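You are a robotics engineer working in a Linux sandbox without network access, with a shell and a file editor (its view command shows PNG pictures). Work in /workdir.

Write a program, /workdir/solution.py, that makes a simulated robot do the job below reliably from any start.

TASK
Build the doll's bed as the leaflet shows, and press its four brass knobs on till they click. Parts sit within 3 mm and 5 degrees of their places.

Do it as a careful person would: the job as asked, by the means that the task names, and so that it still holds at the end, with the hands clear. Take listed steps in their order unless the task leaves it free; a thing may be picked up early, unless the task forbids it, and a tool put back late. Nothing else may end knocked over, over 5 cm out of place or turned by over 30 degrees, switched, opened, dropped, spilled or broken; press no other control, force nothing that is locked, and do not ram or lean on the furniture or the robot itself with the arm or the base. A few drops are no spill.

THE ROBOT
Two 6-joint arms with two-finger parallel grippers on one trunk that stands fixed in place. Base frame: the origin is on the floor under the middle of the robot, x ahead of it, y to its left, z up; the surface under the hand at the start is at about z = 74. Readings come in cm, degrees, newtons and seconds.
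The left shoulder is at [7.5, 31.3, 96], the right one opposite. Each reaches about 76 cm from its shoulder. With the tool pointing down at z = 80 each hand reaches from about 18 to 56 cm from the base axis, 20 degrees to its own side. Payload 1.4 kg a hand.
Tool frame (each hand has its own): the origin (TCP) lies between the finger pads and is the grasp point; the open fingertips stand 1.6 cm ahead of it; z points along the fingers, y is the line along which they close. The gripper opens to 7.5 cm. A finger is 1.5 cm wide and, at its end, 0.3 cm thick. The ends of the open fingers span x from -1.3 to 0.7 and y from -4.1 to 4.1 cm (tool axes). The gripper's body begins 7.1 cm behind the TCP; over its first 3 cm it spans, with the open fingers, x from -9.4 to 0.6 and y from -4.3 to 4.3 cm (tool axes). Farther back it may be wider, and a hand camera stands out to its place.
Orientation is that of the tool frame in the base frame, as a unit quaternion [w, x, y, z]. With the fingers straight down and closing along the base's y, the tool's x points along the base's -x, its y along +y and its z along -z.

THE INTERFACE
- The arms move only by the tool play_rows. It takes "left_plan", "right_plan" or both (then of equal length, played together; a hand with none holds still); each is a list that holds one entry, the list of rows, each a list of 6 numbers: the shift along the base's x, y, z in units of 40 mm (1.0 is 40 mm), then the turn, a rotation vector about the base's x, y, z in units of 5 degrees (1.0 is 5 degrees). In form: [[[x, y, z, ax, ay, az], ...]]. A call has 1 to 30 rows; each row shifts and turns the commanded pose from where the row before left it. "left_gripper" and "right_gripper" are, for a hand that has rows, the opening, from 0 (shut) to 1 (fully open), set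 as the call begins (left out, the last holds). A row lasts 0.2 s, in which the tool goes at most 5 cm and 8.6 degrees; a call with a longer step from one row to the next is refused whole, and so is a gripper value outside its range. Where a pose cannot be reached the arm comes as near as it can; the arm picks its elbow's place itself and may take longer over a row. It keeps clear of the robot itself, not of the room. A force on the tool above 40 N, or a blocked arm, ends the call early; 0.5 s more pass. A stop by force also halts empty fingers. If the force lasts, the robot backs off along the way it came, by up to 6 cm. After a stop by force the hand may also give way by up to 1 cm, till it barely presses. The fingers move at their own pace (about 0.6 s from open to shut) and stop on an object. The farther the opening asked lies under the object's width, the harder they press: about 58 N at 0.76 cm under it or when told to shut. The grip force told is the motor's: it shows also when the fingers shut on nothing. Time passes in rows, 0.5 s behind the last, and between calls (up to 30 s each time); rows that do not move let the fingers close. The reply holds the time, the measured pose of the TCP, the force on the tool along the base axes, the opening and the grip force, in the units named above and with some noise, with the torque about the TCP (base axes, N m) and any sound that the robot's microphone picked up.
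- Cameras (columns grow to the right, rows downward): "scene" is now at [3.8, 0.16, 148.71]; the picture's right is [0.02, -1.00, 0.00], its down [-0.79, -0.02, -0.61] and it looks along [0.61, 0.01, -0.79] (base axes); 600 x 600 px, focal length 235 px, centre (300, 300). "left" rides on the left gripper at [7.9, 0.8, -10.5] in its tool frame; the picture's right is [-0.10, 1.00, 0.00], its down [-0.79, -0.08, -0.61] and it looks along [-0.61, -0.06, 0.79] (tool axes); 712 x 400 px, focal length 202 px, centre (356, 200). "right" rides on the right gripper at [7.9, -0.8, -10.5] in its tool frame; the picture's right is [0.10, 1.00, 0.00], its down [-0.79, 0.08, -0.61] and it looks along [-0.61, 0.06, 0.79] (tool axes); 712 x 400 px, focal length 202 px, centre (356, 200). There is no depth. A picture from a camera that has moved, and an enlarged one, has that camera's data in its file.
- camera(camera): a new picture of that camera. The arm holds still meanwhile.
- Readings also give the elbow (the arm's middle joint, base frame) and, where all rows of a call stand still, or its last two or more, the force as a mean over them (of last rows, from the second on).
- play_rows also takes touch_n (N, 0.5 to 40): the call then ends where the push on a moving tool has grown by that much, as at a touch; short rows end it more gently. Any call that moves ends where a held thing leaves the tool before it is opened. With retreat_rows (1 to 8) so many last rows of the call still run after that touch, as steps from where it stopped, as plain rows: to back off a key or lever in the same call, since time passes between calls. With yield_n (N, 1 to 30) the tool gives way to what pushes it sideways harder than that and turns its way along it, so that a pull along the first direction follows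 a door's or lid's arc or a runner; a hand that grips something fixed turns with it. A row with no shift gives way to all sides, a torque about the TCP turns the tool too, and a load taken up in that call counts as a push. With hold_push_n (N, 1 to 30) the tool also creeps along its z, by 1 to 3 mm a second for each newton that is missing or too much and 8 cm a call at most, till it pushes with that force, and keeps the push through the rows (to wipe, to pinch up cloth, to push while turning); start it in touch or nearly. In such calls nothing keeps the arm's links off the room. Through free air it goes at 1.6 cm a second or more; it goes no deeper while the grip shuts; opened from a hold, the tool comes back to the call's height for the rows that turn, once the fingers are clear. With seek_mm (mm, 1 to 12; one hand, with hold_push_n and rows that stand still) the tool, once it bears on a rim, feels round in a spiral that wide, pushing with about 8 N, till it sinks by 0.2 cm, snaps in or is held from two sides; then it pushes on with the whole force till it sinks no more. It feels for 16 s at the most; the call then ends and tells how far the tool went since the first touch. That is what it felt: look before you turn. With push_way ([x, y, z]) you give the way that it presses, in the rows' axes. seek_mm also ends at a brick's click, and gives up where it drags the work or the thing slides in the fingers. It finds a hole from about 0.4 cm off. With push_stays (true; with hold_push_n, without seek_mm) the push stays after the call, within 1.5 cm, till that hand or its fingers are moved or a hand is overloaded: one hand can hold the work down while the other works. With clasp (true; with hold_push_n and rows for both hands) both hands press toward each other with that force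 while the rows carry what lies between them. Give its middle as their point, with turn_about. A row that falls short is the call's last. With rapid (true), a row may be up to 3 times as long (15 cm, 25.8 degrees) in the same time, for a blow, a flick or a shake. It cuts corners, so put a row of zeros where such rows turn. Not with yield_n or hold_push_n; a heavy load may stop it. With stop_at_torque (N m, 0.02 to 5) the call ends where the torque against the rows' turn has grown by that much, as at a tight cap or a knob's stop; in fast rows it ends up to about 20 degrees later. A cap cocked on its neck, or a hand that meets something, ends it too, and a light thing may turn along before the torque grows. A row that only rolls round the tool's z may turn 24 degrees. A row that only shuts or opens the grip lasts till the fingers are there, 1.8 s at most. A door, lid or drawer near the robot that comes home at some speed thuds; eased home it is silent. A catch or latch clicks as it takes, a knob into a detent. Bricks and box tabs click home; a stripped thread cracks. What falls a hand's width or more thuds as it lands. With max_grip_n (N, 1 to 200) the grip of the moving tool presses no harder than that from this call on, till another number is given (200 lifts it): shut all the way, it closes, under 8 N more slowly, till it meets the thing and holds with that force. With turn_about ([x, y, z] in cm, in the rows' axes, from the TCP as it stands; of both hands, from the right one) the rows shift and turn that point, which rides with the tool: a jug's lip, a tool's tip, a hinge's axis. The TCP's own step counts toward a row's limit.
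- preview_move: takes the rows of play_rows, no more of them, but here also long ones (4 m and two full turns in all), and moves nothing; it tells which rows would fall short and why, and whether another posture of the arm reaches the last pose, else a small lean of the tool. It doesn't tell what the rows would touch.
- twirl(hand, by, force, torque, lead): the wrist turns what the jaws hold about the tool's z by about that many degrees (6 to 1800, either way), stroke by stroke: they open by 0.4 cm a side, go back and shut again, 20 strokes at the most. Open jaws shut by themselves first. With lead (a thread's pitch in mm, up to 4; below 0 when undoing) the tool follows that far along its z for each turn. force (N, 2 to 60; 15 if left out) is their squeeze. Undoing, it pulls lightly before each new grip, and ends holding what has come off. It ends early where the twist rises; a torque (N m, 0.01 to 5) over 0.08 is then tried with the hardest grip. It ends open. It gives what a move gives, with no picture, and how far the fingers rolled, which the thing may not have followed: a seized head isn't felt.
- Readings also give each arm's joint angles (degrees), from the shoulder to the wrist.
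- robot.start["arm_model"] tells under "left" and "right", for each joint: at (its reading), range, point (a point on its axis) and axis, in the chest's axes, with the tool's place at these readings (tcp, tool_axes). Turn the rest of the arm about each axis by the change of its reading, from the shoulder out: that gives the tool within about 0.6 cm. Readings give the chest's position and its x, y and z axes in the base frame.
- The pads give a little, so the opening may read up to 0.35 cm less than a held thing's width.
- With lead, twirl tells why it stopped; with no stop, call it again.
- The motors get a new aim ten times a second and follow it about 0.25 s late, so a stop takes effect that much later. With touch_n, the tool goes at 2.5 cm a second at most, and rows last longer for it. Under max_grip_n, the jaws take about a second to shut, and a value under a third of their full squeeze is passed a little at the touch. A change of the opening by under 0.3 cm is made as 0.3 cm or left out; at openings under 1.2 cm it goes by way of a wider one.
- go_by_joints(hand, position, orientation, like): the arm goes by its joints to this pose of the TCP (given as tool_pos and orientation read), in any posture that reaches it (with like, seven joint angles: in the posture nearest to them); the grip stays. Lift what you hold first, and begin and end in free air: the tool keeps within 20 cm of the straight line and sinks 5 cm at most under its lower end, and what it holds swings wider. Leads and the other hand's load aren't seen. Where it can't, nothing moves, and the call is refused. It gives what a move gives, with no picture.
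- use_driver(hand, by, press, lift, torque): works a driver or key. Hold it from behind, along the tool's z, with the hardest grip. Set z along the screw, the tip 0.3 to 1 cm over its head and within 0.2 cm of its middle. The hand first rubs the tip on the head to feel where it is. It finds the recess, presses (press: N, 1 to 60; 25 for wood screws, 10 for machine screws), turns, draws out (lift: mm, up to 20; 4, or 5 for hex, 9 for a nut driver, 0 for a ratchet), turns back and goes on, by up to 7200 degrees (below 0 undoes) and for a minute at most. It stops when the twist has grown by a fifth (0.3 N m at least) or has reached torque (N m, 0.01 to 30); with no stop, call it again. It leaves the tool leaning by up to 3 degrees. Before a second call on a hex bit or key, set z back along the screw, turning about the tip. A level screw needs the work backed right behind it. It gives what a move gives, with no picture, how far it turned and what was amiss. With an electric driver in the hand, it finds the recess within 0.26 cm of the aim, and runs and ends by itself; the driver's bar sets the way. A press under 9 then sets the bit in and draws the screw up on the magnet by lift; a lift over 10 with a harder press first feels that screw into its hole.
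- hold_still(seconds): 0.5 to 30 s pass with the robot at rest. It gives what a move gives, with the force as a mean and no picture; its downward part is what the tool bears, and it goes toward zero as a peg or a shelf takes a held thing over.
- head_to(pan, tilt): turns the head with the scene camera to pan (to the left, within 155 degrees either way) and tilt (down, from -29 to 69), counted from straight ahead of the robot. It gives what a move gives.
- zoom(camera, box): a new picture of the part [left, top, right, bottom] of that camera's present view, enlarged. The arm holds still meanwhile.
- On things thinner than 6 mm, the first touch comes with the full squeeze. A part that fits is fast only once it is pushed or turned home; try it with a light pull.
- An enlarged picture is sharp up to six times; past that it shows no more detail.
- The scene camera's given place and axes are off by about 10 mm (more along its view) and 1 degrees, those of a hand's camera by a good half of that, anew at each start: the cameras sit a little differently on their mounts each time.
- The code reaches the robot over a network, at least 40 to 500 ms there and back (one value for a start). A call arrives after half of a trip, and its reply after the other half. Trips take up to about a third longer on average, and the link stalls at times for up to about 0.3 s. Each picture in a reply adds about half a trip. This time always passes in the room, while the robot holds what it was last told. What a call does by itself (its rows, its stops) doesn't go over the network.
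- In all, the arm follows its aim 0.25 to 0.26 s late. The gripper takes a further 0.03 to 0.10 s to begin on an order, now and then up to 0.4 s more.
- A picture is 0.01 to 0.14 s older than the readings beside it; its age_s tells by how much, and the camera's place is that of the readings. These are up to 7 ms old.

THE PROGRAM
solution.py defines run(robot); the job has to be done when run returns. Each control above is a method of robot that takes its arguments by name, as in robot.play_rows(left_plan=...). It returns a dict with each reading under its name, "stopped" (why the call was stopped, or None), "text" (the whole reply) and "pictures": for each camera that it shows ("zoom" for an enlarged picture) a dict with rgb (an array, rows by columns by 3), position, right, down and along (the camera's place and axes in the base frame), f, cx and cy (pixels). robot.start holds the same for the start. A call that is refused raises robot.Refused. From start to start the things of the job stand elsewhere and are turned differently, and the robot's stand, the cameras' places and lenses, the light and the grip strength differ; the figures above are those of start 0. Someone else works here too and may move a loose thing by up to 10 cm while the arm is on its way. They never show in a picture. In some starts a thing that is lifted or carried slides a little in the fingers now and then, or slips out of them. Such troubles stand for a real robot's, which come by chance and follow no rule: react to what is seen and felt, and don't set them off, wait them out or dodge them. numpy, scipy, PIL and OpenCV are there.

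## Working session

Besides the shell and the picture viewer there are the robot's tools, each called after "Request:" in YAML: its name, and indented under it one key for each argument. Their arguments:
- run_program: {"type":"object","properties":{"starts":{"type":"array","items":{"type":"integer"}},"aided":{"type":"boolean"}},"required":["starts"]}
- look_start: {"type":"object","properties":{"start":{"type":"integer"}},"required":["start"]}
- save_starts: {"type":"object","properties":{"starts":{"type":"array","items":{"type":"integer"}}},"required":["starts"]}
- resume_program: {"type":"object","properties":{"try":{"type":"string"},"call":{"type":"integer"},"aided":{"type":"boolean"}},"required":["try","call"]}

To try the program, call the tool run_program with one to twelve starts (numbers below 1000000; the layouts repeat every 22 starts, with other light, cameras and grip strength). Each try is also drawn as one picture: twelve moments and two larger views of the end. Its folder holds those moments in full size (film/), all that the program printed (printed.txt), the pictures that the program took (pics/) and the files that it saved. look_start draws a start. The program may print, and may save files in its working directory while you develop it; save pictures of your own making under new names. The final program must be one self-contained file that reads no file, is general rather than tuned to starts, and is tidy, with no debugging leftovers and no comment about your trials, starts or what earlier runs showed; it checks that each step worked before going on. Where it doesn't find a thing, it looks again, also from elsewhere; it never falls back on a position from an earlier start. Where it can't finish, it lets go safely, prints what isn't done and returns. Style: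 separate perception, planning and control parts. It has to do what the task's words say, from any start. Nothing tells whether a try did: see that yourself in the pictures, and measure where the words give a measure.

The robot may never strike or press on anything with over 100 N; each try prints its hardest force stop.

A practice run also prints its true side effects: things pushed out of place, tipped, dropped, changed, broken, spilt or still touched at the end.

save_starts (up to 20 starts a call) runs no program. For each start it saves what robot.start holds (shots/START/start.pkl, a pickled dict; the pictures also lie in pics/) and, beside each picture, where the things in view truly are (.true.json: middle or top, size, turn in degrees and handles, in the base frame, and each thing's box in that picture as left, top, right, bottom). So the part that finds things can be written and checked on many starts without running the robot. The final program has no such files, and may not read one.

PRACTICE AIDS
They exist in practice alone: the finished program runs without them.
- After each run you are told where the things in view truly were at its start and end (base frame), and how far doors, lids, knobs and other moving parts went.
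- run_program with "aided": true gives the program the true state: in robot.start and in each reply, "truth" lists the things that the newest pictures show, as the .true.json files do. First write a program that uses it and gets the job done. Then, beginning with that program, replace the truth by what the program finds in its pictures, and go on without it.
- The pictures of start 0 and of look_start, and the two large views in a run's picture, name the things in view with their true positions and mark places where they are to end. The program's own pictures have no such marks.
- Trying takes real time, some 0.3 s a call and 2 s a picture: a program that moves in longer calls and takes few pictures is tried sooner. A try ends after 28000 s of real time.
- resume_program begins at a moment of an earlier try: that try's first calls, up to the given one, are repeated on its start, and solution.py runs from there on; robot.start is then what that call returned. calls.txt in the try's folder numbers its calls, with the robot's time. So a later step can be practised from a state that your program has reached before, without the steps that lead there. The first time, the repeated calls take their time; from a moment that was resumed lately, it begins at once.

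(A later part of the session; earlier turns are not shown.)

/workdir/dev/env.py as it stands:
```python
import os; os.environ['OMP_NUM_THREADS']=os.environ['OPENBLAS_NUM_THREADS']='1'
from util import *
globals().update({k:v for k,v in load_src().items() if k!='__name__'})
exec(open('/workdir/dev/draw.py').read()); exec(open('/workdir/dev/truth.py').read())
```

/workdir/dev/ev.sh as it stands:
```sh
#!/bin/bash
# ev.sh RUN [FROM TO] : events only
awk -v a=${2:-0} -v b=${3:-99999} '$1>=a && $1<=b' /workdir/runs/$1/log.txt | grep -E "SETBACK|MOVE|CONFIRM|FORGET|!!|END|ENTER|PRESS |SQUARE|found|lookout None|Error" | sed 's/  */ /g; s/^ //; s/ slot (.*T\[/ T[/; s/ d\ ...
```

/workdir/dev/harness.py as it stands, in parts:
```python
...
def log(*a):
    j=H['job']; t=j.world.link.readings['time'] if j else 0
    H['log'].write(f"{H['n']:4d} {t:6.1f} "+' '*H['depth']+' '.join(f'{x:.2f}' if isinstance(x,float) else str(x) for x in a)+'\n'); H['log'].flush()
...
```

```bash
cd /workdir && for s in 5 13 19 ; do echo "=== $s"; bash dev/ev.sh 014_start$s 0 99999 100 | grep -v -E "^[0-9]+ CONFIRM True" | sed 's/MOVE //; s/CONFIRM True.*/ok/' | tail -28; done
```

```text
=== 5
FTTFFFT 465 SETBACK the far rail doesn't go in
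477 rail (43.7,31.2,74.7 y-178.1 t0.5) -> far rail (48.4,6.1,79.3 y-90.3) left cost 2.0 lean 0
FTTFFT 788 SETBACK a pose is out of reach
805 rail (43.8,31.2,74.7 y-178.2 t0.4) -> far rail (49.5,6.4,79.3 y-89.2) left cost 2.1 lean 30
TTTFFFTTTFFFFTTTFFFF 1364 SETBACK the far rail doesn't go in
1376 FORGET knob (35.3,-20.8,76.0 y13.3 t108.6)
1376 found ['knob(34.7,-22.3,76.0 y3.3 t90.5)']
1376 SQUARE short end right -0.3
1404 rail (43.4,30.9,74.7 y-178.2 t1.5) -> far rail (49.7,6.5,79.3 y-89.0) left cost 2.3 lean 3
TTTTTTFFFT 1684 ok
1685 SQUARE short end right -0.3
1723 rail (47.7,40.8 y0.5) -> near rail (38.2,6.3,79.3 y-88.5) left cost 0.8 lean 0
TTTTTFFFTTFTTFFFF 2230 SETBACK the near rail doesn't go in
2241 FORGET slat (63.6,59.4,74.7 y73.2 t1.4)
2241 found ['slat(61.9,58.8 y60.0 t0.6)']
2241 SQUARE short end right -0.4
2285 rail (43.1,34.1,74.8 y-8.8 t2.5) -> near rail (39.5,6.3,79.3 y-88.6) left cost 1.0 lean 15
TFTTT 2385 ok
2386 SQUARE short end right -0.2
2429 slat (39.9,51.5 y88.8) -> slat 5 (45.1,16.1,81.1 y1.8) left cost 0.7 lean 30
T 2472 ok
2473 SQUARE short end right -0.3
2519 slat (50.1,51.6 y90.2) -> slat 1 (45.7,-2.9,81.1 y2.1) left cost 1.3 lean 30
T 2559 ok
2559 slat (34.4,57.2 y91.0 t1.9) -> slat 4 (45.3,11.4,81.2 y2.0) left cost 0.4 lean 17
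T 2597 ok
2597 slat (46.0,53.4,74.8 y97.4 t1.0) -> slat 2 (45.6,1.8,81.1 y2.4) left cost 1.4 lean 15
T 2643 END stopped
=== 13
FT 590 ok
590 slat (61.3,34.1,74.7 y85.7 t0.3) -> slat 3 (43.1,-13.5,81.1 y0.6) left cost 5.7 rough True 
FT 689 ok
689 tall panel (49.7,-44.0,75.5 y-1.3) -> tall panel (42.9,0.0,82.3 y0.6) right cost 0.9 lean 3
T 739 ok
739 short panel (49.9,-39.4,75.5 y-0.5) -> short panel (43.3,-27.1,82.3 y1.0) right cost 0.4 le
T 777 ok
777 knob (39.1,-49.9,76.0 y-38.5 t92.6) -> far knob of the tall end (51.5,0.2,93.1 y-29.4) righ
782 SETBACK the knob lies otherwise than thought
788 knob (34.4,30.4,76.0 y147.6 t94.9) -> far knob of the tall end (51.4,0.1,93.1 y-29.2) left 
791 found ['knob(34.6,31.1,76.0 y146.8 t93.3)']
791 SETBACK the knob isn't where it was
796 knob (34.7,31.1,76.0 y148.1 t92.5) -> far knob of the tall end (51.4,0.1,93.1 y-29.2) left 
T 845 ok
846 PRESS (51.5,0.0,93.2 y0.8 t0.5) right lean 27
856 !! play_rows None heard: snap
863 knob (39.8,-50.1,76.0 y37.8 t92.8) -> far knob of the short end (51.9,-27.1,89.1 y29.8) rig
866 SETBACK the knob isn't where it was
871 found ['knob(39.9,-50.2,76.0 y38.0 t90.1)']
871 knob (39.9,-50.2,76.0 y38.0 t90.1) -> far knob of the short end (51.8,-26.9,89.1 y30.5) rig
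874 SETBACK the knob isn't where it was
879 found ['knob(39.9,-50.2,76.0 y38.1 t90.3)']
879 knob (39.9,-50.2,76.0 y38.1 t90.3) -> far knob of the short end (51.8,-26.9,89.1 y30.5) rig
882 SETBACK the knob isn't where it was
887 found ['knob(39.9,-50.2,76.0 y38.0 t90.5)']
887 knob (39.9,-50.2,76.0 y38.0 t90.5) -> far knob of the short end (51.8,-26.9,89.1 y30.5) rig
890 SETBACK the knob isn't where it was
891 END undone ["the far knob of the short end isn't in", "the near knob of the tall end isn't in"]
=== 19
29 knob (42.2,-16.1,76.0 y150.9 t90.1) -> park (38.2,-26.6,76.0 y-156.1 t90.0) right cost 3.5 l
45 knob (46.1,-1.2,76.0 y-48.5 t88.8) -> park (42.3,-21.7,76.0 y19.7 t90.0) right cost 4.8 lean
64 tall end (61.6,18.6 y-0.9) -> tall end (46.8,13.6 y-0.5) left cost 1.7 lean 15
96 short end (58.9,-12.7 y43.1) -> short end (46.8,-13.3 y-0.7) right cost 1.7 lean 15
141 rail (53.0,25.5 y-0.4) -> park (48.3,-1.3 y-4.3) left cost 5.4 lean 15
152 rail (48.3,-1.3 y-4.3) -> far rail (52.7,0.1,79.3 y89.4) right cost 2.4 lean 30
TTTTFFFFTTFTT 535 CONFIRM False far rail (52.5,0.1,80.1 y87.3 t2.7) T[52.0, -0.1, 81.7] y88.0 t3
535 SETBACK the far rail isn't in its place
541 FORGET knob (38.2,-33.9,76.0 y-14.6 t90.7)
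541 found ['knob(37.8,-35.5,76.0 y-31.5 t84.6)']
541 SQUARE short end right -0.8
588 SQUARE short end right -0.2
610 rail (52.2,0.2,80.1 y90.9 t2.7) -> far rail (52.8,0.1,79.3 y89.1) right cost 3.1 lean 32
TTTT 700 ok
701 SQUARE short end right -0.2
730 rail (70.7,30.2,74.4 y171.8 t8.1) -> park (48.9,26.0 y-3.7) left cost 6.3 lean 31
743 rail (48.9,26.0 y-3.7) -> near rail (41.2,0.1,79.3 y-90.7) left cost 1.1 lean 0
TTTFFFFTTTTTTFFFF 1191 SETBACK the near rail doesn't go in
1203 SQUARE short end right 0.4
1224 rail (49.3,26.2,74.7 y-4.4 t3.2) -> near rail (41.2,0.1,79.3 y-90.0) left cost 1.9 lean 3
TTTFFTTTTT 1594 SETBACK the near rail doesn't go in
1605 SQUARE short end right -1.3
1641 rail (49.1,26.3,74.7 y-4.1 t3.0) -> near rail (41.8,-0.5,79.3 y-87.5) left cost 2.1 lean 3
TTFTTT 1852 SETBACK a pose is out of reach
1868 SQUARE short end right -1.1
1896 rail (48.9,26.2,74.8 y-3.9 t3.4) -> near rail (42.4,-0.7,79.3 y-86.7) left cost 2.6 lean 3
TT 1984 SETBACK a pose is out of reach
1996 END undone ["the near rail isn't in", "the slat 5 isn't in"]
```

```bash
cd /workdir && cat > dev/rail.py <<'E'
import sys,re,numpy as np
run,a,b=sys.argv[1],int(sys.argv[2]),int(sys.argv[3]); mv=len(sys.argv)>4
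num=lambda s:[float(x) for x in re.findall(r'-?\d+\.?\d*',s)]
for l in open(f'/workdir/runs/{run}/log.txt'):
    w=l.split()
    if not w[0].isdigit() or not a<=int(w[0])<=b: continue
    t=' '.join(w[2:])
    if t.startswith('study off'):
        G=re.findall(r'\[([^\]]*)\]',t.split(' T[')[0]); g=np.array(num(G[-1])).reshape(-1,3)
        T=re.findall(r'T\[([^\]]*)\] y(\S+) t(\S+)',t)
        print(w[0],'off',' / '.join(' '.join(f'{x*10:.1f}' for x in r) for r in g),'|',' ; '.join(c.replace(', ',' ')+f' {float(y):.0f}'+(f' t{tt}' if tt!='0' else '') for c,y,tt in T))
    elif t.startswith('mv'):
        if mv:
            d,e=[np.array(num(x)) for x in re.findall(r'\[([^\]]*)\]',t)]
            print('   ',' '.join(f'J{k+1}:{d[k]:.2f}({e[k]:+.2f})' for k in range(6) if abs(d[k])>.03 or abs(e[k])>.1))
    elif t.startswith(('ENTER','SETBACK','CONFIRM','grip','lookout')): print(w[0],t[:70])
E
python dev/rail.py 014_start4 325 425 mv
```

```text
    J1:0.01(+0.12) J2:-4.95(+0.15) J3:-3.64(+0.07) J4:8.62(-0.42) J5:0.04(+0.10) J6:-0.04(+0.07)
    J1:29.30(-0.07) J2:-76.39(-0.92) J3:0.56(+1.08) J4:20.77(+0.10) J5:-0.59(-0.12) J6:-14.21(-0.10)
    J1:-24.90(+0.01) J2:73.04(-0.05) J3:7.25(+0.62) J4:-58.63(-0.79) J5:-9.95(+0.06) J6:-21.12(-0.07)
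    J1:0.02(-0.11) J2:5.47(-0.21) J3:3.03(+0.18) J4:-8.45(-0.43) J5:-0.36(-0.02) J6:0.08(+0.22)
330 grip 0.00 -> 1.15
    J2:-5.65(-0.01) J3:-3.13(+0.41) J4:8.76(-0.38)
    J1:-35.39(-0.00) J2:24.19(-0.70) J3:-55.66(+0.17) J4:34.90(+0.51) J5:26.68(+0.15) J6:47.75(+0.16)
333 lookout [-17.93 -52.33 140.18 68.06 -39.51 -56.65]
    J1:-12.78(+0.11) J2:-16.53(-0.35) J3:54.56(-0.26) J4:-7.06(-0.37) J5:-39.35(+0.12) J6:-56.57(+0.56)
339 off -3.5 28.1 41.7 / -3.4 28.8 36.8 | 38.2 -11.7 85.9 -90 t1 ; 41.3 -25.4 81.5 90 ; 41.3 1.5 83.5 -90
    J1:-2.75(-0.20) J2:-4.10(-0.80) J3:9.18(+1.04) J4:-4.53(-0.55) J5:-1.38(-0.03) J6:-2.62(-0.14)
344 off 0.7 -1.4 36.5 / 0.7 -2.0 36.0 | 35.3 -12.2 85.6 -90 t2 ; 41.3 -25.4 81.5 90 ; 41.3 1.5 83.5 -90
    J2:0.39(+0.41) J3:0.00(-0.12) J4:-0.50(-0.33) J5:-0.46(+0.06) J6:0.50(-0.24)
    J1:0.44(-0.16) J2:0.22(-0.21) J3:0.00(+0.94) J4:0.36(-0.42) J5:0.90(-0.42)
    J2:-0.27(+0.12) J4:-0.28(-0.44) J6:0.14(+0.22)
    J2:-0.15(+0.14) J3:0.00(+0.40) J4:0.38(-0.16) J6:-0.19(-0.17)
    J2:-0.36(-0.19) J3:0.00(+0.52) J4:0.00(-0.51) J5:-0.19(+0.14) J6:0.27(-0.16)
353 off -0.4 -0.1 26.5 / -0.4 -0.3 26.8 | 35.5 -12.0 84.6 -90 t2 ; 41.3 -25.4 81.5 90 ; 41.3 1.5 83.5 -90
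    J2:0.85(-0.47) J3:0.00(-0.32)
    J2:0.87(+0.42)
359 off -1.2 -1.1 11.8 / -1.2 -1.5 16.9 | 35.4 -11.9 83.4 -90 t3 ; 41.3 -25.4 81.5 90 ; 41.3 1.5 83.5 -90
359 ENTER True
    J2:-0.58(+0.18) J3:0.00(+0.30) J4:-0.27(-0.43) J6:0.28(+0.20)
    J2:-0.33(+0.24) J4:0.19(-0.02) J5:0.00(-0.11) J6:-0.15(-0.06)
    J2:-0.29(+0.19) J3:0.00(+0.20)
    J1:0.34(-0.06) J2:-0.29(+0.30) J5:0.56(-0.08)
    J2:-0.30(+0.30)
    J2:-0.25(-0.48) J3:0.00(+0.12)
    J2:0.41(-0.14) J3:0.00(-0.14)
370 off -0.4 -0.3 21.0 / -0.4 1.0 21.1 | 35.6 -12.0 84.0 -90 t2 ; 41.3 -25.4 81.5 90 ; 41.3 1.5 83.5 -90
    J2:1.25(-0.19) J3:0.00(+0.32) J4:0.00(-0.23)
375 off -1.8 -1.3 8.7 / -1.8 -0.3 12.4 | 35.5 -11.8 83.0 -90 t3 ; 41.3 -25.3 81.5 89 ; 41.3 1.5 83.5 -90
375 ENTER True
    J1:0.32(-0.06) J2:-0.29(+0.05) J4:-0.36(+0.10) J5:0.76(-0.06) J6:-0.20(-0.12)
    J4:-0.07(-0.05) J6:0.20(-0.13)
    J2:-0.13(-0.02) J3:0.00(+0.16) J5:-0.17(+0.11) J6:0.19(-0.12)
    J4:-0.18(+0.21) J5:-0.17(+0.02) J6:0.00(-0.11)
    J4:-0.13(+0.13) J6:0.18(-0.10)
    J4:-0.16(+0.16)
    J3:0.00(+0.12) J4:-0.14(-0.01) J6:0.11(-0.10)
386 off -1.6 -0.1 11.4 / -1.6 0.0 11.8 | 35.6 -11.9 83.1 -90 t2 ; 41.3 -25.3 81.5 89 ; 41.3 1.5 83.5 -90
    J2:-0.14(-0.27) J3:0.00(+0.59) J4:-0.19(-0.42)
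    J1:-0.08(-0.02)
392 off -1.1 -0.0 13.0 / -1.1 0.1 11.9 | 35.6 -11.9 83.2 -90 t2 ; 41.3 -25.3 81.5 89 ; 41.3 1.5 83.5 -90
    J2:0.95(+0.24) J4:0.00(-0.30)
397 off -2.6 -0.6 0.4 / -2.6 -0.6 3.1 | 35.5 -11.8 82.2 -90 t3 ; 41.3 -25.3 81.5 89 ; 41.3 1.5 83.5 -90
397 ENTER True
    J2:-0.24(+0.26) J4:-0.66(+0.57) J5:0.30(-0.28)
    J2:-0.21(+0.16) J3:0.00(+0.60) J4:-0.51(-0.32) J5:0.33(-0.15)
    J1:-0.29(+0.13) J2:-0.47(-0.56) J3:0.00(+1.28) J4:-0.18(-0.93) J5:-0.48(+0.37)
    J1:-0.27(+0.02) J2:-0.07(-0.03) J3:0.00(+0.32) J5:-0.64(+0.14)
    J1:-0.15(-0.01) J2:-0.14(+0.19) J4:-0.32(-0.17) J5:-0.69(-0.15)
    J2:-0.24(+0.08) J3:0.00(+0.22)
407 off 0.4 0.3 2.2 / 0.4 -0.1 2.2 | 35.5 -12.0 82.2 -90 t2 ; 41.4 -25.5 81.5 90 ; 41.3 1.5 83.5 -90
    J2:0.80(-0.10) J4:0.00(-0.11)
412 off -0.0 -0.3 -4.9 / 0.0 -0.9 -1.2 | 35.5 -12.0 81.7 -90 t3 ; 41.3 -25.4 81.5 90 ; 41.3 1.6 83.5 -90
412 ENTER True
413 grip 4.00 -> 3.96
    J2:-0.94(+0.41) J3:-9.51(-1.81) J4:10.52(+0.60) J5:-0.11(-0.15) J6:0.05(+0.53)
418 CONFIRM False near rail (36.19,-12.12,80.01 y-89.6 t2.8) slot (36.24,-
418 SETBACK the near rail isn't in its place
    J1:63.09(+0.74) J2:-91.70(-0.20) J3:42.30(+0.20) J4:25.39(+0.08) J5:-14.62(+0.55) J6:-25.20(+0.29)
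    J1:13.01(-0.04) J2:17.49(-0.19) J3:-54.89(-0.19) J4:7.29(-0.08) J5:39.51(-0.47) J6:56.29(-0.29)
    J1:41.39(+0.03) J2:60.78(+0.31) J3:13.31(-0.21) J4:-18.85(-0.38) J5:-1.03(-1.20) J6:-57.21(+0.04)
```

```bash
cd /workdir && cat dev/rp.py; sed -n 1,60p dev/draw.py; awk '$1>=404 && $1<=418' runs/014_start4/log.txt | grep FIT | cut -c1-260
```

```text
import sys; sys.path.insert(0,'/workdir/dev')
from env import *
exec(open('/workdir/dev/state.py').read())
class Run:
    def __init__(s,name):
        s.d='/workdir/runs/'+name; s.st=pickle.load(open(s.d+'/start.pkl','rb')); s.R=records(s.d); s.job=Job(FakeRobot(s.st)); s.W=s.job.world
        s.files=[f for f in sorted(glob.glob(s.d+'/pics/*.png'),key=lambda f:int(os.path.basename(f).split('_')[0])) if not os.path.basename(f).startswith('000')]
        s.cams={'scene':s.W.scene,**{a.side:a.camera for a in s.W.arms}}; s.fits={r['k']:r for r in s.R if r['t']=='fit'}
    def view(s,cam,i,meta=None): return View({**load_pic(s.files[i]),**(meta or {})},s.cams[cam])
    def at(s,k,when='before'):
        r=s.fits[k]; restore(s.job,r[when]); W=s.W; arm={a.side:a for a in W.arms}.get(r['arm'])
        return [s.view(*v) for v in r['views'] if v[1] is not None],arm,{(W.bed if t=='bed' else W.parts[t]):b for t,b in r['suspects'].items() if t is not None and when=='before'}
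    def draw(s,V,scale=1): return [overlay(v,s.W.things+[s.W.board],s.W.screens,4,scale) for v in V]
if __name__=='__main__':
    r=Run(sys.argv[1]); ims=[]
    for k in sys.argv[2:]:
        k,*sel=k.split(':'); V,a,S=r.at(int(k.rstrip('b')),'before' if k[-1]=='b' else 'after'); ims+=r.draw([V[int(i)] for i in sel] if sel else V)
    sheet(ims,2 if len(ims)!=3 else 3,'/tmp/l.png')
def cam_pose(p):
    u,_,vt=np.linalg.svd(np.c_[p['right'],p['down'],p['along']]); return Pose(p['position'],u@vt)
def overlay(view,bodies,screens=(),spacing=4,scale=1,col=(0,255,255)):
    im=cv2.resize(view.rgb,None,fx=scale,fy=scale,interpolation=cv2.INTER_CUBIC) if scale!=1 else view.rgb.copy()
    for b in bodies:
        o=Outline(view,b,view.outside(list(bodies)+[s for s in screens if s not in bodies]),spacing)
        if len(o.points)==0: continue
        for u in (o.image()[0]+.5)*scale-.5:
            im[int(np.clip(round(u[1]),0,im.shape[0]-1)),int(np.clip(round(u[0]),0,im.shape[1]-1))]=col
    return im
def sheet(ims,cols,path,rot=True):
    from PIL import Image
    ims=[i[::-1,::-1] if rot and i.shape[0]*712==i.shape[1]*400 else i for i in ims]
    h=max(i.shape[0] for i in ims);w=max(i.shape[1] for i in ims)
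    W=np.zeros((h*((len(ims)+cols-1)//cols),w*cols,3),np.uint8)
    for k,i in enumerate(ims): W[k//cols*h:k//cols*h+i.shape[0],k%cols*w:k%cols*w+i.shape[1]]=i
    Image.fromarray(W).save(path)
def rectify(view,pose,axis,level,r0,r1,ppc=100,grid=.5):
    a=np.arange(r0[0],r0[1],1/ppc); b=np.arange(r1[1],r1[0],-1/ppc); A,Bq=np.meshgrid(a,b)
    P=np.insert(np.stack([A,Bq],-1),axis,level,axis=-1)
    px=view.project(pose(P))[0].astype(np.float32)
    im=cv2.remap(view.rgb,px,None,cv2.INTER_CUBIC); im=(255*(im/255.)**.7).astype(np.uint8); ov=im.copy()
    for x in np.arange(np.ceil(r0[0]/grid)*grid,r0[1],grid):
        u=int(round((x-r0[0])*ppc)); cv2.line(ov,(u,0),(u,len(b)),(0,255,255),1); cv2.putText(im,'%g'%round(x,2),(u+2,10),0,.35,(255,255,255))
    for y in np.arange(np.ceil(r1[0]/grid)*grid,r1[1],grid):
        u=int(round((r1[1]-y)*ppc)); cv2.line(ov,(0,u),(len(a),u),(0,255,255),1); cv2.putText(im,'%g'%round(y,2),(0,u-2),0,.35,(255,255,255))
    return cv2.addWeighted(im,.65,ov,.35,0)
def resid(fit,view,scale=2,gain=6):
    im=cv2.resize(view.rgb,None,fx=scale,fy=scale,interpolation=cv2.INTER_CUBIC)
    for o in fit.outlines(fit.spacing):
        if o.view is view:
            px,n,_=o.image(); off,st=view.edges_across(px,n,3); like=st*np.exp(-.5*off**2/2.); k=like.argmax(1); i=np.arange(len(k))
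            for p,nn,d,l in zip(px,n,off[i,k],like[i,k]):
                a=(p+.5)*scale-.5; b=a+nn*d*scale*gain
                if l>.1: cv2.line(im,tuple((a*16).astype(int)),tuple((b*16).astype(int)),(255,0,255),1,cv2.LINE_AA,4)
                cv2.circle(im,tuple((a*16).astype(int)),16,(0,255,255) if l>.1 else (255,0,0),-1,cv2.LINE_AA,4)
    return im
 407  463.7    FIT#68 v4 q0.85 | bed 0.03,0.2 | rail 0.03,0.3 q0.89/532 (36.24,-12.19,80.60 y-89.5 t2.0) | tool 0.06,0.1 | tool 0.01,0.1 | T(41.94,1.35,74.90 y-0.1 t0.0) S[ 0.23 -0.04] 0.6  0.8s
 412  466.7     FIT#69 v4 q0.84 | bed 0.06,0.2 | rail 0.04,0.3 q0.88/515 (36.18,-12.08,80.08 y-89.5 t2.7) | tool 0.02,0.1 | tool 0.00,0.0 | T(41.96,1.38,74.90 y-0.3 t0.0) S[ 0.28 -0.01] 0.3  0.8s
 418  471.3    FIT#70 v4 q0.84 | bed 0.03,0.1 | rail 0.68,2.8 q0.89/792 (36.19,-12.12,80.01 y-89.6 t2.8) | tool 0.11,0.1 | tool 0.04,0.0 | T(41.94,1.31,74.90 y-0.2 t0.0) S[0.29 0.02] 0.4  0.9s
```

```bash
cd /workdir && cat src/c_fit.py
```

```text
# ======================================================================================
# Perception: fitting models to the edges in pictures
# ======================================================================================

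class View:
    """A picture with the frame of its camera (x right, y down, z along)."""

    BINS = 8
    BLOOM = 0.7  # pixels by which the bright side of an edge grows, for its slope in the log picture

    def __init__(self, picture, camera):
        self.rgb = np.ascontiguousarray(picture["rgb"])
        self.camera = camera
        self.f = float(picture["f"])
        self.centre = np.array([picture["cx"], picture["cy"]], float) - 0.5
        self.size = np.array(self.rgb.shape[1::-1])
        self.log = np.log(self.rgb.astype(np.float32) + 24)
        self.smooth = cv2.GaussianBlur(self.log, (0, 0), 0.9)
        self._edge_maps, self._blurred = {}, {}

    def project(self, points):
        """Pixels and depths of points."""
        local = self.camera.pose.inv(points)
        depth = local[..., 2]
        return self.centre + self.f * local[..., :2] / np.maximum(depth, 0.1)[..., None], depth

    def shows(self, points, border=2):
        pixels, depth = self.project(points)
        return (depth > 1) & np.all((pixels > border) & (pixels < self.size - 1 - border), -1)

    def rays(self, pixels):
        flat = (np.asarray(pixels, float) - self.centre) / self.f
        return np.concatenate([flat, np.ones_like(flat[..., :1])], -1) @ self.camera.pose.R.T

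    def on_level(self, pixels, z):
        rays, eye = self.rays(pixels), self.camera.pose.p
        return eye + rays * ((z - eye[2]) / rays[..., 2:])

    def blurred(self, sigma):
        if sigma not in self._blurred:
            self._blurred[sigma] = cv2.GaussianBlur(self.log, (0, 0), sigma)
        return self._blurred[sigma]

    def outside(self, bodies):
        """The bodies, less the camera's own housing."""
        return [b for b in bodies if not (b.solid is CAMERA_MOUNT and b.parent is self.camera.parent)]

    def cover(self, bodies):
        """Mask of the pixels that these bodies take up."""
        mask = np.zeros(self.rgb.shape[:2], np.uint8)
        for body in self.outside(bodies):
            for low, high in body.solid.bulk:
                pixels, depth = self.project(body.pose(box(*np.c_[low, high].ravel())))
                if depth.max() > 1:
                    hull = cv2.convexHull(np.clip(pixels, -9000, 9000).astype(np.int32))
                    cv2.fillConvexPoly(mask, hull, 1)
        return mask

    def edge_map(self, shrink):
        """Edge strength for each direction of the normal, in a shrunken picture."""
        if shrink not in self._edge_maps:
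            small = cv2.resize(self.smooth, None, fx=1 / shrink, fy=1 / shrink,
                               interpolation=cv2.INTER_AREA)
            gx, gy = (cv2.Sobel(small, cv2.CV_32F, a, 1 - a, scale=1 / 8) for a in (1, 0))
            total = np.ones((1, 3), np.float32)
            xx, yy, xy = (cv2.transform(a * b, total) for a, b in ((gx, gx), (gy, gy), (gx, gy)))
            power = np.sqrt(xx + yy) + 1e-6
            strength = power / (power + 0.09)
            c, s = (xx - yy) / power ** 2, 2 * xy / power ** 2
            maps = []
            for angle in np.arange(self.BINS) * 2 * np.pi / self.BINS:
                match = np.maximum(c * np.float32(np.cos(angle)) + s * np.float32(np.sin(angle)), 0)
                maps.append(np.pad(cv2.GaussianBlur(strength * match ** 2, (0, 0), 0.8), 1))
            self._edge_maps[shrink] = np.array(maps)
        return self._edge_maps[shrink]

    def edges_across(self, pixels, normals, reach, keep=4):
        """Offsets and strengths of the clearest edges along each normal."""
        step = max(1.0, reach / 14)
        along = np.arange(-np.ceil(reach / step) - 2, np.ceil(reach / step) + 3) * step
        tangents = normals[:, ::-1] * (1, -1)
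        image = self.smooth if step < 1.5 else self.blurred(round(step) * 0.6)
        profile = 0
        for side in (-2.0, 0.0, 2.0):
            grid = (pixels + side * tangents)[:, None] + along[:, None] * normals[:, None]
            profile = profile + cv2.remap(image, grid.astype(np.float32), None, cv2.INTER_LINEAR,
                                          borderMode=cv2.BORDER_REPLICATE) / 3
        rise = (profile[:, 2:] - profile[:, :-2]) / 2
        slope = np.linalg.norm(rise, axis=2)
        before, here, after = slope[:, :-2], slope[:, 1:-1], slope[:, 2:]
        peaks = np.where((here >= before) & (here > after), here, 0)
        fine = 0.5 * (before - after) / np.minimum(before - 2 * here + after, -1e-9)
        best = np.argsort(-peaks, axis=1)[:, :keep]
        bloom = self.BLOOM * rise[:, 1:-1].mean(2)
        offsets = np.take_along_axis(along[2:-2] + step * (np.clip(fine, -1, 1) + bloom), best, 1)
        peaks = np.take_along_axis(peaks, best, 1) ** 2
        return offsets, peaks / (peaks + 0.05 ** 2)


class Outline:
    """Points on the edges of one body that one view shows."""

    def __init__(self, view, body, others, spacing):
        self.view, self.body = view, body
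        solid, pose, eye = body.solid, body.pose, view.camera.pose.p
        sight = pose.inv(eye) - solid.points
        face_a, face_b = (np.sum(sight * n, 1) > 0 for n in (solid.normals_a, solid.normals_b))
        index = np.flatnonzero((face_a ^ face_b) | (solid.sharp & face_a))
        index = index[view.shows(pose(solid.points[index]), 3)]
        self.points, self.tangents, self.lines = (a[index] for a in (solid.points, solid.tangents, solid.lines))
        pixels, normals, length = self.image()
        direction = np.round(np.arctan2(normals[:, 1], normals[:, 0]) / np.pi * 6) % 6
        cell = np.floor(pixels / spacing)
        key = ((cell[:, 0] * 1000 + cell[:, 1]) * 6 + direction) * 64 + self.lines % 64
        index = np.unique(key, return_index=True)[1]
        index = index[length[index] > 0.2]
        for other in others:
            if len(index):
                into = other.pose.inv
                grow = -0.015 if other is body else other.solid.veil
                index = index[~other.solid.hides((into @ pose)(self.points[index]), into(eye), grow)]
        self.points, self.tangents, self.lines = (a[index] for a in (self.points, self.tangents, self.lines))

    def image(self):
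        """Pixels, unit normals in the picture, and foreshortening of the edge points."""
        pose = self.body.pose
        pixels, depth = self.view.project(pose(self.points))
        way = self.view.project(pose(self.points + 0.01 * self.tangents))[0] - pixels
        length = np.linalg.norm(way, axis=1) * depth / (0.01 * self.view.f)
        return pixels, unit(way)[:, ::-1] * (1, -1), length

    def motion(self, free):
        """Pixel motion of each point for a unit step of each unknown."""
        points, camera = self.body.pose(self.points), self.view.camera.pose
        local = camera.inv(points)
        columns = []
        for frame, basis in free.items():
            sign = self.body.rides_on(frame) - self.view.camera.rides_on(frame)
            axes = np.eye(3) if frame.parent is None else frame.parent.pose.R
            shift, turn = (axes @ basis[:3]).T, (axes @ basis[3:]).T
            columns.append(sign * (shift + cross(turn[None], (points - frame.pose.p)[:, None])))
        move = np.concatenate(columns, 1) @ camera.R
        flat = local[:, None, :2] / local[:, None, 2:]
        return (move[..., :2] - flat * move[..., 2:]) * (self.view.f / local[:, 2, None, None])


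def freedom(shift, turn):
    """Independent uncertainties of a pose: cm along, and degrees about, its parent's axes."""
    basis = np.diag(np.r_[np.broadcast_to(shift, 3), np.radians(np.broadcast_to(turn, 3))])
    return basis[:, basis.any(0)]


def on_table(shift, turn):
    return freedom((shift, shift, 0), (0, 0, turn))


class Fit:
    """Moves frames, each within its uncertainty, till the bodies' edges meet the pictures'."""

    POINT_ERROR, LINE_ERROR = 0.6, 0.3  # pixels
    MODEL_ERROR, MISMATCH = 0.02, 0.035

    def __init__(self, views, bodies, free, screens=(), spacing=9):
        self.views, self.bodies, self.free, self.spacing = views, list(bodies), free, spacing
        self.screens = self.bodies + [s for s in screens if s not in self.bodies]
        self.start = {frame: frame.local for frame in free}
        ends = np.cumsum([basis.shape[1] for basis in free.values()])
        self.slots = {f: slice(e - b.shape[1], e) for (f, b), e in zip(free.items(), ends)}
        self.x = np.zeros(ends[-1])
        self.covariance = np.eye(ends[-1])
        self.support = {}

    def set(self, x):
        self.x = x
        for frame, basis in self.free.items():
            twist, start = basis @ x[self.slots[frame]], self.start[frame]
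            frame.local = Pose(start.p + twist[:3], rot_vec(twist[3:]) @ start.R)

    def search_for(self, frame, bodies, views=None):
        """Coarse search for one of the frames alone, by some of the bodies."""
        frame.local = self.start[frame]
        alone = Fit(views or self.views, bodies, {frame: self.free[frame]}, self.screens, self.spacing)
        alone.search(tries=300 * len(alone.x))
        self.x[self.slots[frame]] = alone.x

    def undo(self):
        self.set(np.zeros_like(self.x))

    def outlines(self, spacing):
        centres = np.array([s.pose(s.solid.centre) for s in self.screens])
        radii = np.array([s.solid.radius + s.solid.veil for s in self.screens])
        found = []
        for view in self.views:
            rays = centres - view.camera.pose.p
            away = np.linalg.norm(rays, axis=1)
            spread = np.where(away > radii, np.arcsin(np.minimum(radii / away, 1)), np.pi)
            frame = unit(view.rays([(0, 0), view.size / 2, view.size]))
            field = np.arccos(frame @ frame[1] - 1e-9).max()
            for i, body in enumerate(self.bodies):
                if np.arccos(unit(rays[i]) @ frame[1] * 0.999999) < field + spread[i]:
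                    apart = np.arccos(unit(rays) @ unit(rays[i]) * 0.999999)
                    before = (apart < spread + spread[i]) & (away - radii < away[i] + radii[i])
                    others = view.outside(self.screens[k] for k in np.flatnonzero(before))
                    found.append(Outline(view, body, others, spacing))
        return [outline for outline in found if len(outline.points) > 2]

    def search(self, tries=2500, most=260):
        """Coarse search for the best overlay within the uncertainties; returns its score."""
        random = np.random.default_rng(0)
        outlines = self.outlines(self.spacing)
        if not outlines:
            return 0.0
        sets = []
        for outline in outlines:
            pixels, normals, _ = outline.image()
            pick = random.permutation(len(pixels))[:max(25, most // len(outlines))]
            angle = np.arctan2(normals[pick, 1], normals[pick, 0])
            bins = np.round(angle / np.pi * View.BINS).astype(int) % View.BINS
            sets.append((outline.view, pixels[pick], bins, outline.motion(self.free)[pick]))
        count = sum(len(pixels) for _, pixels, _, _ in sets)
        spread = sum(np.einsum("nka,nla->kl", m, m) for *_, m in sets) / count
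        power, axes = np.linalg.eigh(spread)
        reach = np.sqrt(np.maximum(power, 1e-9))
        blur = max(1.5, reach.max() / 3.5)
        steps = (random.normal(size=(tries, len(reach))) * 1.2 * reach / np.hypot(reach, blur)) @ axes.T
        while True:
            score = -0.004 * np.sum((self.x + steps) ** 2, 1)
            for view, pixels, bins, motion in sets:
                own = np.sqrt(np.mean(np.sum(motion ** 2, (1, 2))) / reach.dot(reach))
                shrink = int(2 ** np.clip(np.round(np.log2(blur * own / 1.3 + 1e-9)), 0, 4))
                maps = view.edge_map(shrink)
                spots = [np.clip((pixels[:, a] + steps @ motion[..., a].T + 0.5) / shrink + 1,
                                 0, maps.shape[2 - a] - 1).astype(np.int32) for a in (0, 1)]
                score = score + maps[bins, spots[1], spots[0]].sum(1) / count
            order = np.argsort(-score)
            if blur <= 1.5:
                self.set(self.x + steps[order[0]])
                return float(score[order[0]])
            wander = np.minimum(1.0 * blur / reach, 0.8)
            blur = max(1.5, blur / 1.6)
            parents = steps[order[(random.random(tries // 2) ** 2 * tries / 25).astype(int)]]
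            steps = np.vstack([steps[order[:20]],
                               parents + (random.normal(size=parents.shape) * wander) @ axes.T])

    def _measure(self, outlines, reach):
        """For all edge points: their motion, the edges near them, their lines, and pixels to the cm."""
        parts, lines = [], 0
        for outline in outlines:
            pixels, normals, _ = outline.image()
            scale = outline.view.f / outline.view.project(outline.body.pose(outline.points))[1]
            own = np.unique(outline.lines, return_inverse=True)[1]
            within = max(reach, 2.5 * np.hypot(0.6, self.MISMATCH * np.median(scale)))
            parts.append((np.einsum("nka,na->nk", outline.motion(self.free), normals),
                          *outline.view.edges_across(pixels, normals, within), own + lines, scale))
            lines += own.max() + 1
        return [np.concatenate(part) for part in zip(*parts)]

    def _solve(self, rows, offsets, like, lines, scale):
        """The least-squares step and its normal matrix; the points of a line share one error."""
        share = like.sum(1) + 1e-9
        rows = np.c_[rows, np.sum(like * offsets, 1) / share]
        weight = share / self.POINT_ERROR ** 2
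        common = np.hypot(self.LINE_ERROR, self.MODEL_ERROR * scale)
        by_line = sparse.csr_matrix((weight * common, (lines, np.arange(len(lines)))))
        sums = by_line @ rows
        normal = rows.T @ (rows * weight[:, None]) - sums.T @ (sums / (1 + by_line @ common)[:, None])
        pull, normal = normal[:-1, -1] - self.x, normal[:-1, :-1] + np.eye(len(self.x))
        return np.linalg.solve(normal, pull), normal

    def refine(self, reaches=(8, 4)):
        """Least squares on the nearest edges; `support` then tells how well each body fits."""
        self.support = {}
        for reach in reaches:
            outlines = self.outlines(self.spacing)
            if not outlines:
                return self
            rows, offsets, strength, lines, scale = self._measure(outlines, reach)
            step, blur = np.zeros_like(self.x), np.hypot(0.6, self.MISMATCH * scale)[:, None]
            for width in np.geomspace(reach / 2, reach / 8, 6):
                miss = offsets - (rows @ step)[:, None]
                like = strength * np.exp(-0.5 * miss ** 2 / (width ** 2 + blur ** 2))
                like /= like.sum(1, keepdims=True) + 0.25
                step, normal = self._solve(rows, offsets, like, lines, scale)
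            self.set(self.x + step)
        self.covariance = np.linalg.inv(normal)
        hits = np.split(like.sum(1) / 0.8, np.cumsum([len(o.points) for o in outlines])[:-1])
        for outline, hit in zip(outlines, hits):
            self.support.setdefault(outline.body, []).extend(hit)
        return self

    def quality(self, body=None):
        """Share of a body's edge points (or of all) that lie on an edge in the pictures."""
        hits = [h for b, own in self.support.items() if body in (None, b) for h in own]
        return float(np.sum(hits) / (len(hits) + 4))

    def seen(self, body):
        return len(self.support.get(body, ()))
```

```bash
cd /workdir && python dev/rp.py 014_start4 69
```

```text
(no output)
```

View /tmp/l.png

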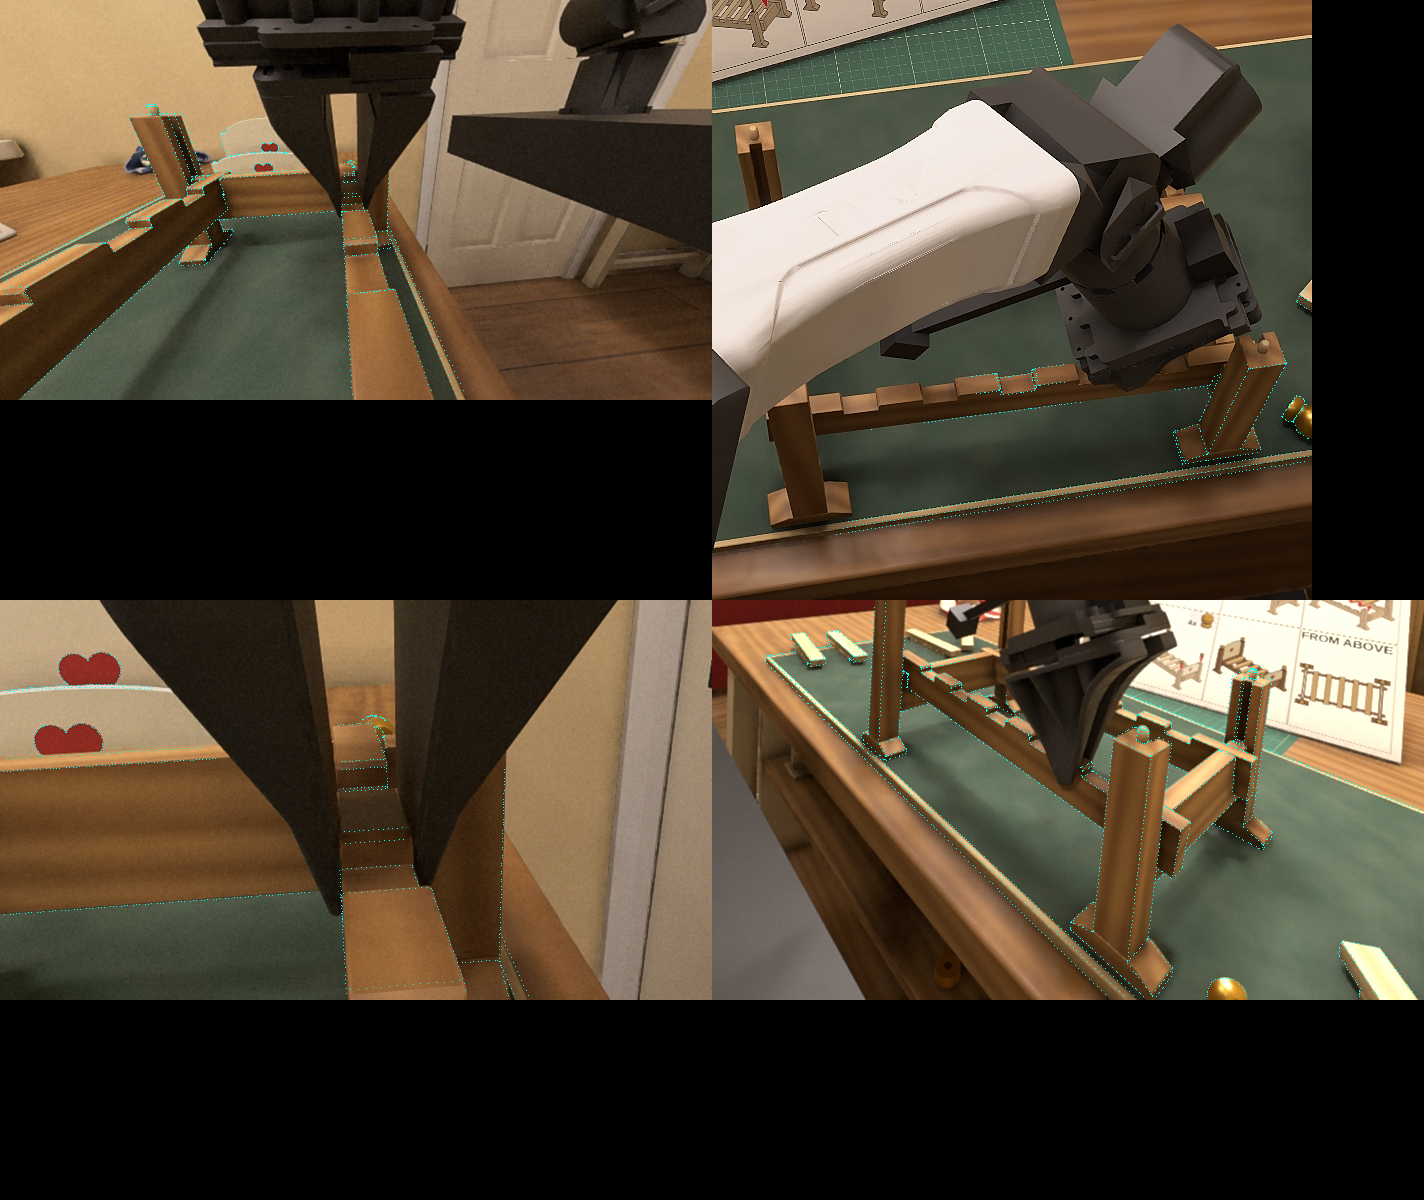

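```bash
cd /workdir && python dev/rail.py 014_start5 150 470 | cut -c1-140 | head -75
```

```text
154 off -7.0 4.0 19.3 / -6.9 4.6 22.6 | 42.1 -8.3 83.6 89 t2 ; 41.7 19.0 83.5 -90
159 off -0.0 3.5 5.9 / 0.0 2.8 5.4 | 41.7 -8.2 82.0 90 ; 41.7 19.0 83.5 -90
173 off -0.5 -1.5 1.1 / -0.5 -1.6 1.1 | 41.7 -7.8 81.6 90 ; 41.7 19.0 83.5 -90
180 off -1.0 -0.2 1.1 / -1.0 -0.3 1.2 | 41.7 -7.9 81.6 90 ; 41.7 19.0 83.5 -90
181 grip 5.00 -> 4.96
186 CONFIRM True short end (42.30,-7.34,74.90 y0.3 t0.0) slot (42.22,-7.36
192 grip 0.00 -> 1.16
195 lookout [ 0.66 28.41 86.43 61.68 -57.15 -88.17]
201 off -0.3 -34.2 42.4 / -0.2 -29.3 34.8 | 44.3 5.5 85.8 89 ; 41.7 -8.0 81.5 90 ; 41.7 19.0 83.5 -90
206 off -1.5 -0.0 34.7 / -1.5 0.1 33.2 | 47.4 5.6 85.3 90 t2 ; 41.7 -8.0 81.5 90 ; 41.7 19.0 83.5 -90
214 off 0.6 3.7 23.6 / 0.6 2.1 21.7 | 47.6 5.5 84.2 90 t2 ; 41.6 -7.9 81.5 90 ; 41.7 19.0 83.5 -90
224 off -4.6 -1.8 38.1 / -4.6 -3.3 33.9 | 47.2 5.8 85.5 90 t1 ; 41.6 -7.9 81.5 90 ; 41.7 19.0 83.5 -90
229 off 1.6 0.3 44.3 / 1.6 0.4 40.5 | 47.4 5.2 86.2 90 t1 ; 41.6 -7.9 81.5 90 ; 41.7 19.0 83.5 -90
237 off 0.0 0.9 26.8 / 0.0 1.6 27.7 | 47.5 5.4 84.6 90 t2 ; 41.6 -7.9 81.5 90 ; 41.7 19.0 83.5 -90
245 off 3.8 4.5 23.9 / 3.8 5.9 20.7 | 47.9 5.1 84.1 90 t1 ; 41.6 -7.9 81.5 90 ; 41.7 19.0 83.5 -90
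252 off 5.1 7.4 38.1 / 5.2 8.6 29.9 | 48.2 4.9 85.3 90 t2 ; 41.6 -7.9 81.5 90 ; 41.7 19.0 83.5 -90
252 ENTER False
264 off -3.4 -0.5 24.0 / -3.4 -1.4 25.6 | 47.3 5.7 84.4 90 t2 ; 41.6 -7.9 81.5 90 ; 41.7 19.0 83.5 -90
272 off 0.4 0.4 27.5 / 0.4 1.3 26.1 | 47.4 5.4 84.6 90 t3 ; 41.6 -7.9 81.5 90 ; 41.7 19.0 83.5 -90
277 off -1.2 -1.6 20.0 / -1.2 -0.8 21.1 | 47.3 5.6 84.0 90 t2 ; 41.6 -7.9 81.5 90 ; 41.7 19.0 83.5 -90
277 ENTER True
282 off -0.2 -0.3 19.0 / -0.2 0.5 19.4 | 47.4 5.5 83.8 90 t2 ; 41.6 -7.9 81.5 90 ; 41.7 19.0 83.5 -90
288 off -1.1 -1.9 9.9 / -1.1 0.5 12.9 | 47.3 5.6 83.0 89 t3 ; 41.6 -7.9 81.5 90 ; 41.7 19.0 83.5 -90
288 ENTER True
296 off 0.8 1.5 12.2 / 0.8 0.8 10.6 | 47.4 5.4 83.1 90 t3 ; 41.6 -8.0 81.5 90 ; 41.7 19.0 83.5 -90
308 off 0.7 1.6 13.1 / 0.7 1.2 11.9 | 47.5 5.5 83.2 90 t3 ; 41.6 -8.0 81.5 90 ; 41.7 19.0 83.5 -90
316 off 2.3 0.8 13.7 / 2.3 1.0 11.7 | 47.4 5.3 83.2 90 t3 ; 41.5 -8.0 81.5 89 ; 41.7 19.0 83.5 -90
324 off 1.7 0.7 7.7 / 1.7 0.4 7.3 | 47.4 5.4 82.6 90 t3 ; 41.5 -8.0 81.5 89 ; 41.7 19.0 83.5 -90
332 off 1.6 1.7 10.0 / 1.6 0.9 8.5 | 47.4 5.3 82.8 90 t3 ; 41.5 -8.0 81.5 89 ; 41.8 19.0 83.5 -90
332 ENTER False
338 off 2.6 0.9 15.1 / 2.6 0.8 13.0 | 47.4 5.2 83.3 89 t3 ; 41.5 -8.1 81.5 89 ; 41.8 19.0 83.5 -90
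348 off 2.5 0.6 11.6 / 2.5 0.8 11.7 | 47.4 5.2 83.0 89 t3 ; 41.5 -8.1 81.5 89 ; 41.8 19.0 83.5 -90
353 off 2.9 0.6 11.8 / 2.9 0.7 11.7 | 47.4 5.2 83.1 89 t3 ; 41.5 -8.1 81.5 89 ; 41.8 19.0 83.5 -90
365 off 4.1 0.9 12.2 / 4.1 0.5 10.3 | 47.5 5.0 83.0 89 t4 ; 41.5 -8.3 81.5 88 ; 42.0 18.9 83.5 -91
372 off 5.0 0.8 8.2 / 5.0 0.7 6.6 | 47.5 5.0 82.6 89 t4 ; 41.5 -8.3 81.5 88 ; 42.0 18.9 83.5 -91
380 off 5.0 1.9 11.1 / 5.0 0.6 7.4 | 47.6 4.9 82.8 89 t4 ; 41.5 -8.3 81.5 88 ; 42.1 18.9 83.5 -91
380 ENTER False
390 off 6.8 0.7 16.0 / 6.8 0.8 14.2 | 47.5 4.7 83.4 89 t5 ; 41.5 -8.3 81.5 87 ; 42.1 18.9 83.5 -91
399 off 6.4 0.9 11.5 / 6.4 0.8 11.4 | 47.5 4.8 83.0 89 t5 ; 41.5 -8.3 81.6 87 ; 42.1 18.9 83.5 -91
406 off 7.0 1.0 11.0 / 7.1 0.9 4.5 | 47.5 4.8 82.7 89 t4 ; 41.5 -8.3 81.5 87 ; 42.1 18.9 83.5 -91
412 off 7.9 0.7 21.5 / 8.1 0.8 11.0 | 47.6 4.7 83.5 89 t5 ; 41.7 -8.3 81.5 87 ; 42.2 18.9 83.5 -91
412 ENTER False
422 off 5.9 0.8 12.2 / 5.9 0.4 11.2 | 47.7 4.8 83.0 89 t4 ; 41.7 -8.4 81.5 87 ; 42.3 18.9 83.5 -91
427 off 5.8 1.0 6.6 / 5.8 0.7 5.2 | 47.7 4.8 82.5 89 t4 ; 41.6 -8.4 81.5 87 ; 42.3 18.9 83.5 -91
427 ENTER True
434 off 2.1 0.9 5.0 / 2.1 0.9 3.0 | 47.7 5.3 82.3 89 t3 ; 41.6 -8.1 81.5 89 ; 42.3 18.9 83.5 -91
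444 off -4.1 -3.4 36.0 / -4.0 -8.5 33.1 | 47.1 5.7 85.4 90 t1 ; 41.6 -8.1 81.5 89 ; 42.3 18.9 83.5 -91
449 off -0.5 -2.9 29.0 / -0.5 -2.2 30.3 | 47.4 5.4 84.9 88 t2 ; 41.6 -8.1 81.5 89 ; 42.3 18.9 83.5 -91
460 off -1.7 0.2 21.4 / -1.7 -1.2 23.1 | 47.6 5.5 84.1 89 t2 ; 41.5 -8.1 81.5 89 ; 42.3 18.9 83.5 -91
465 SETBACK the far rail doesn't go in
470 grip 4.00 -> 3.94
```

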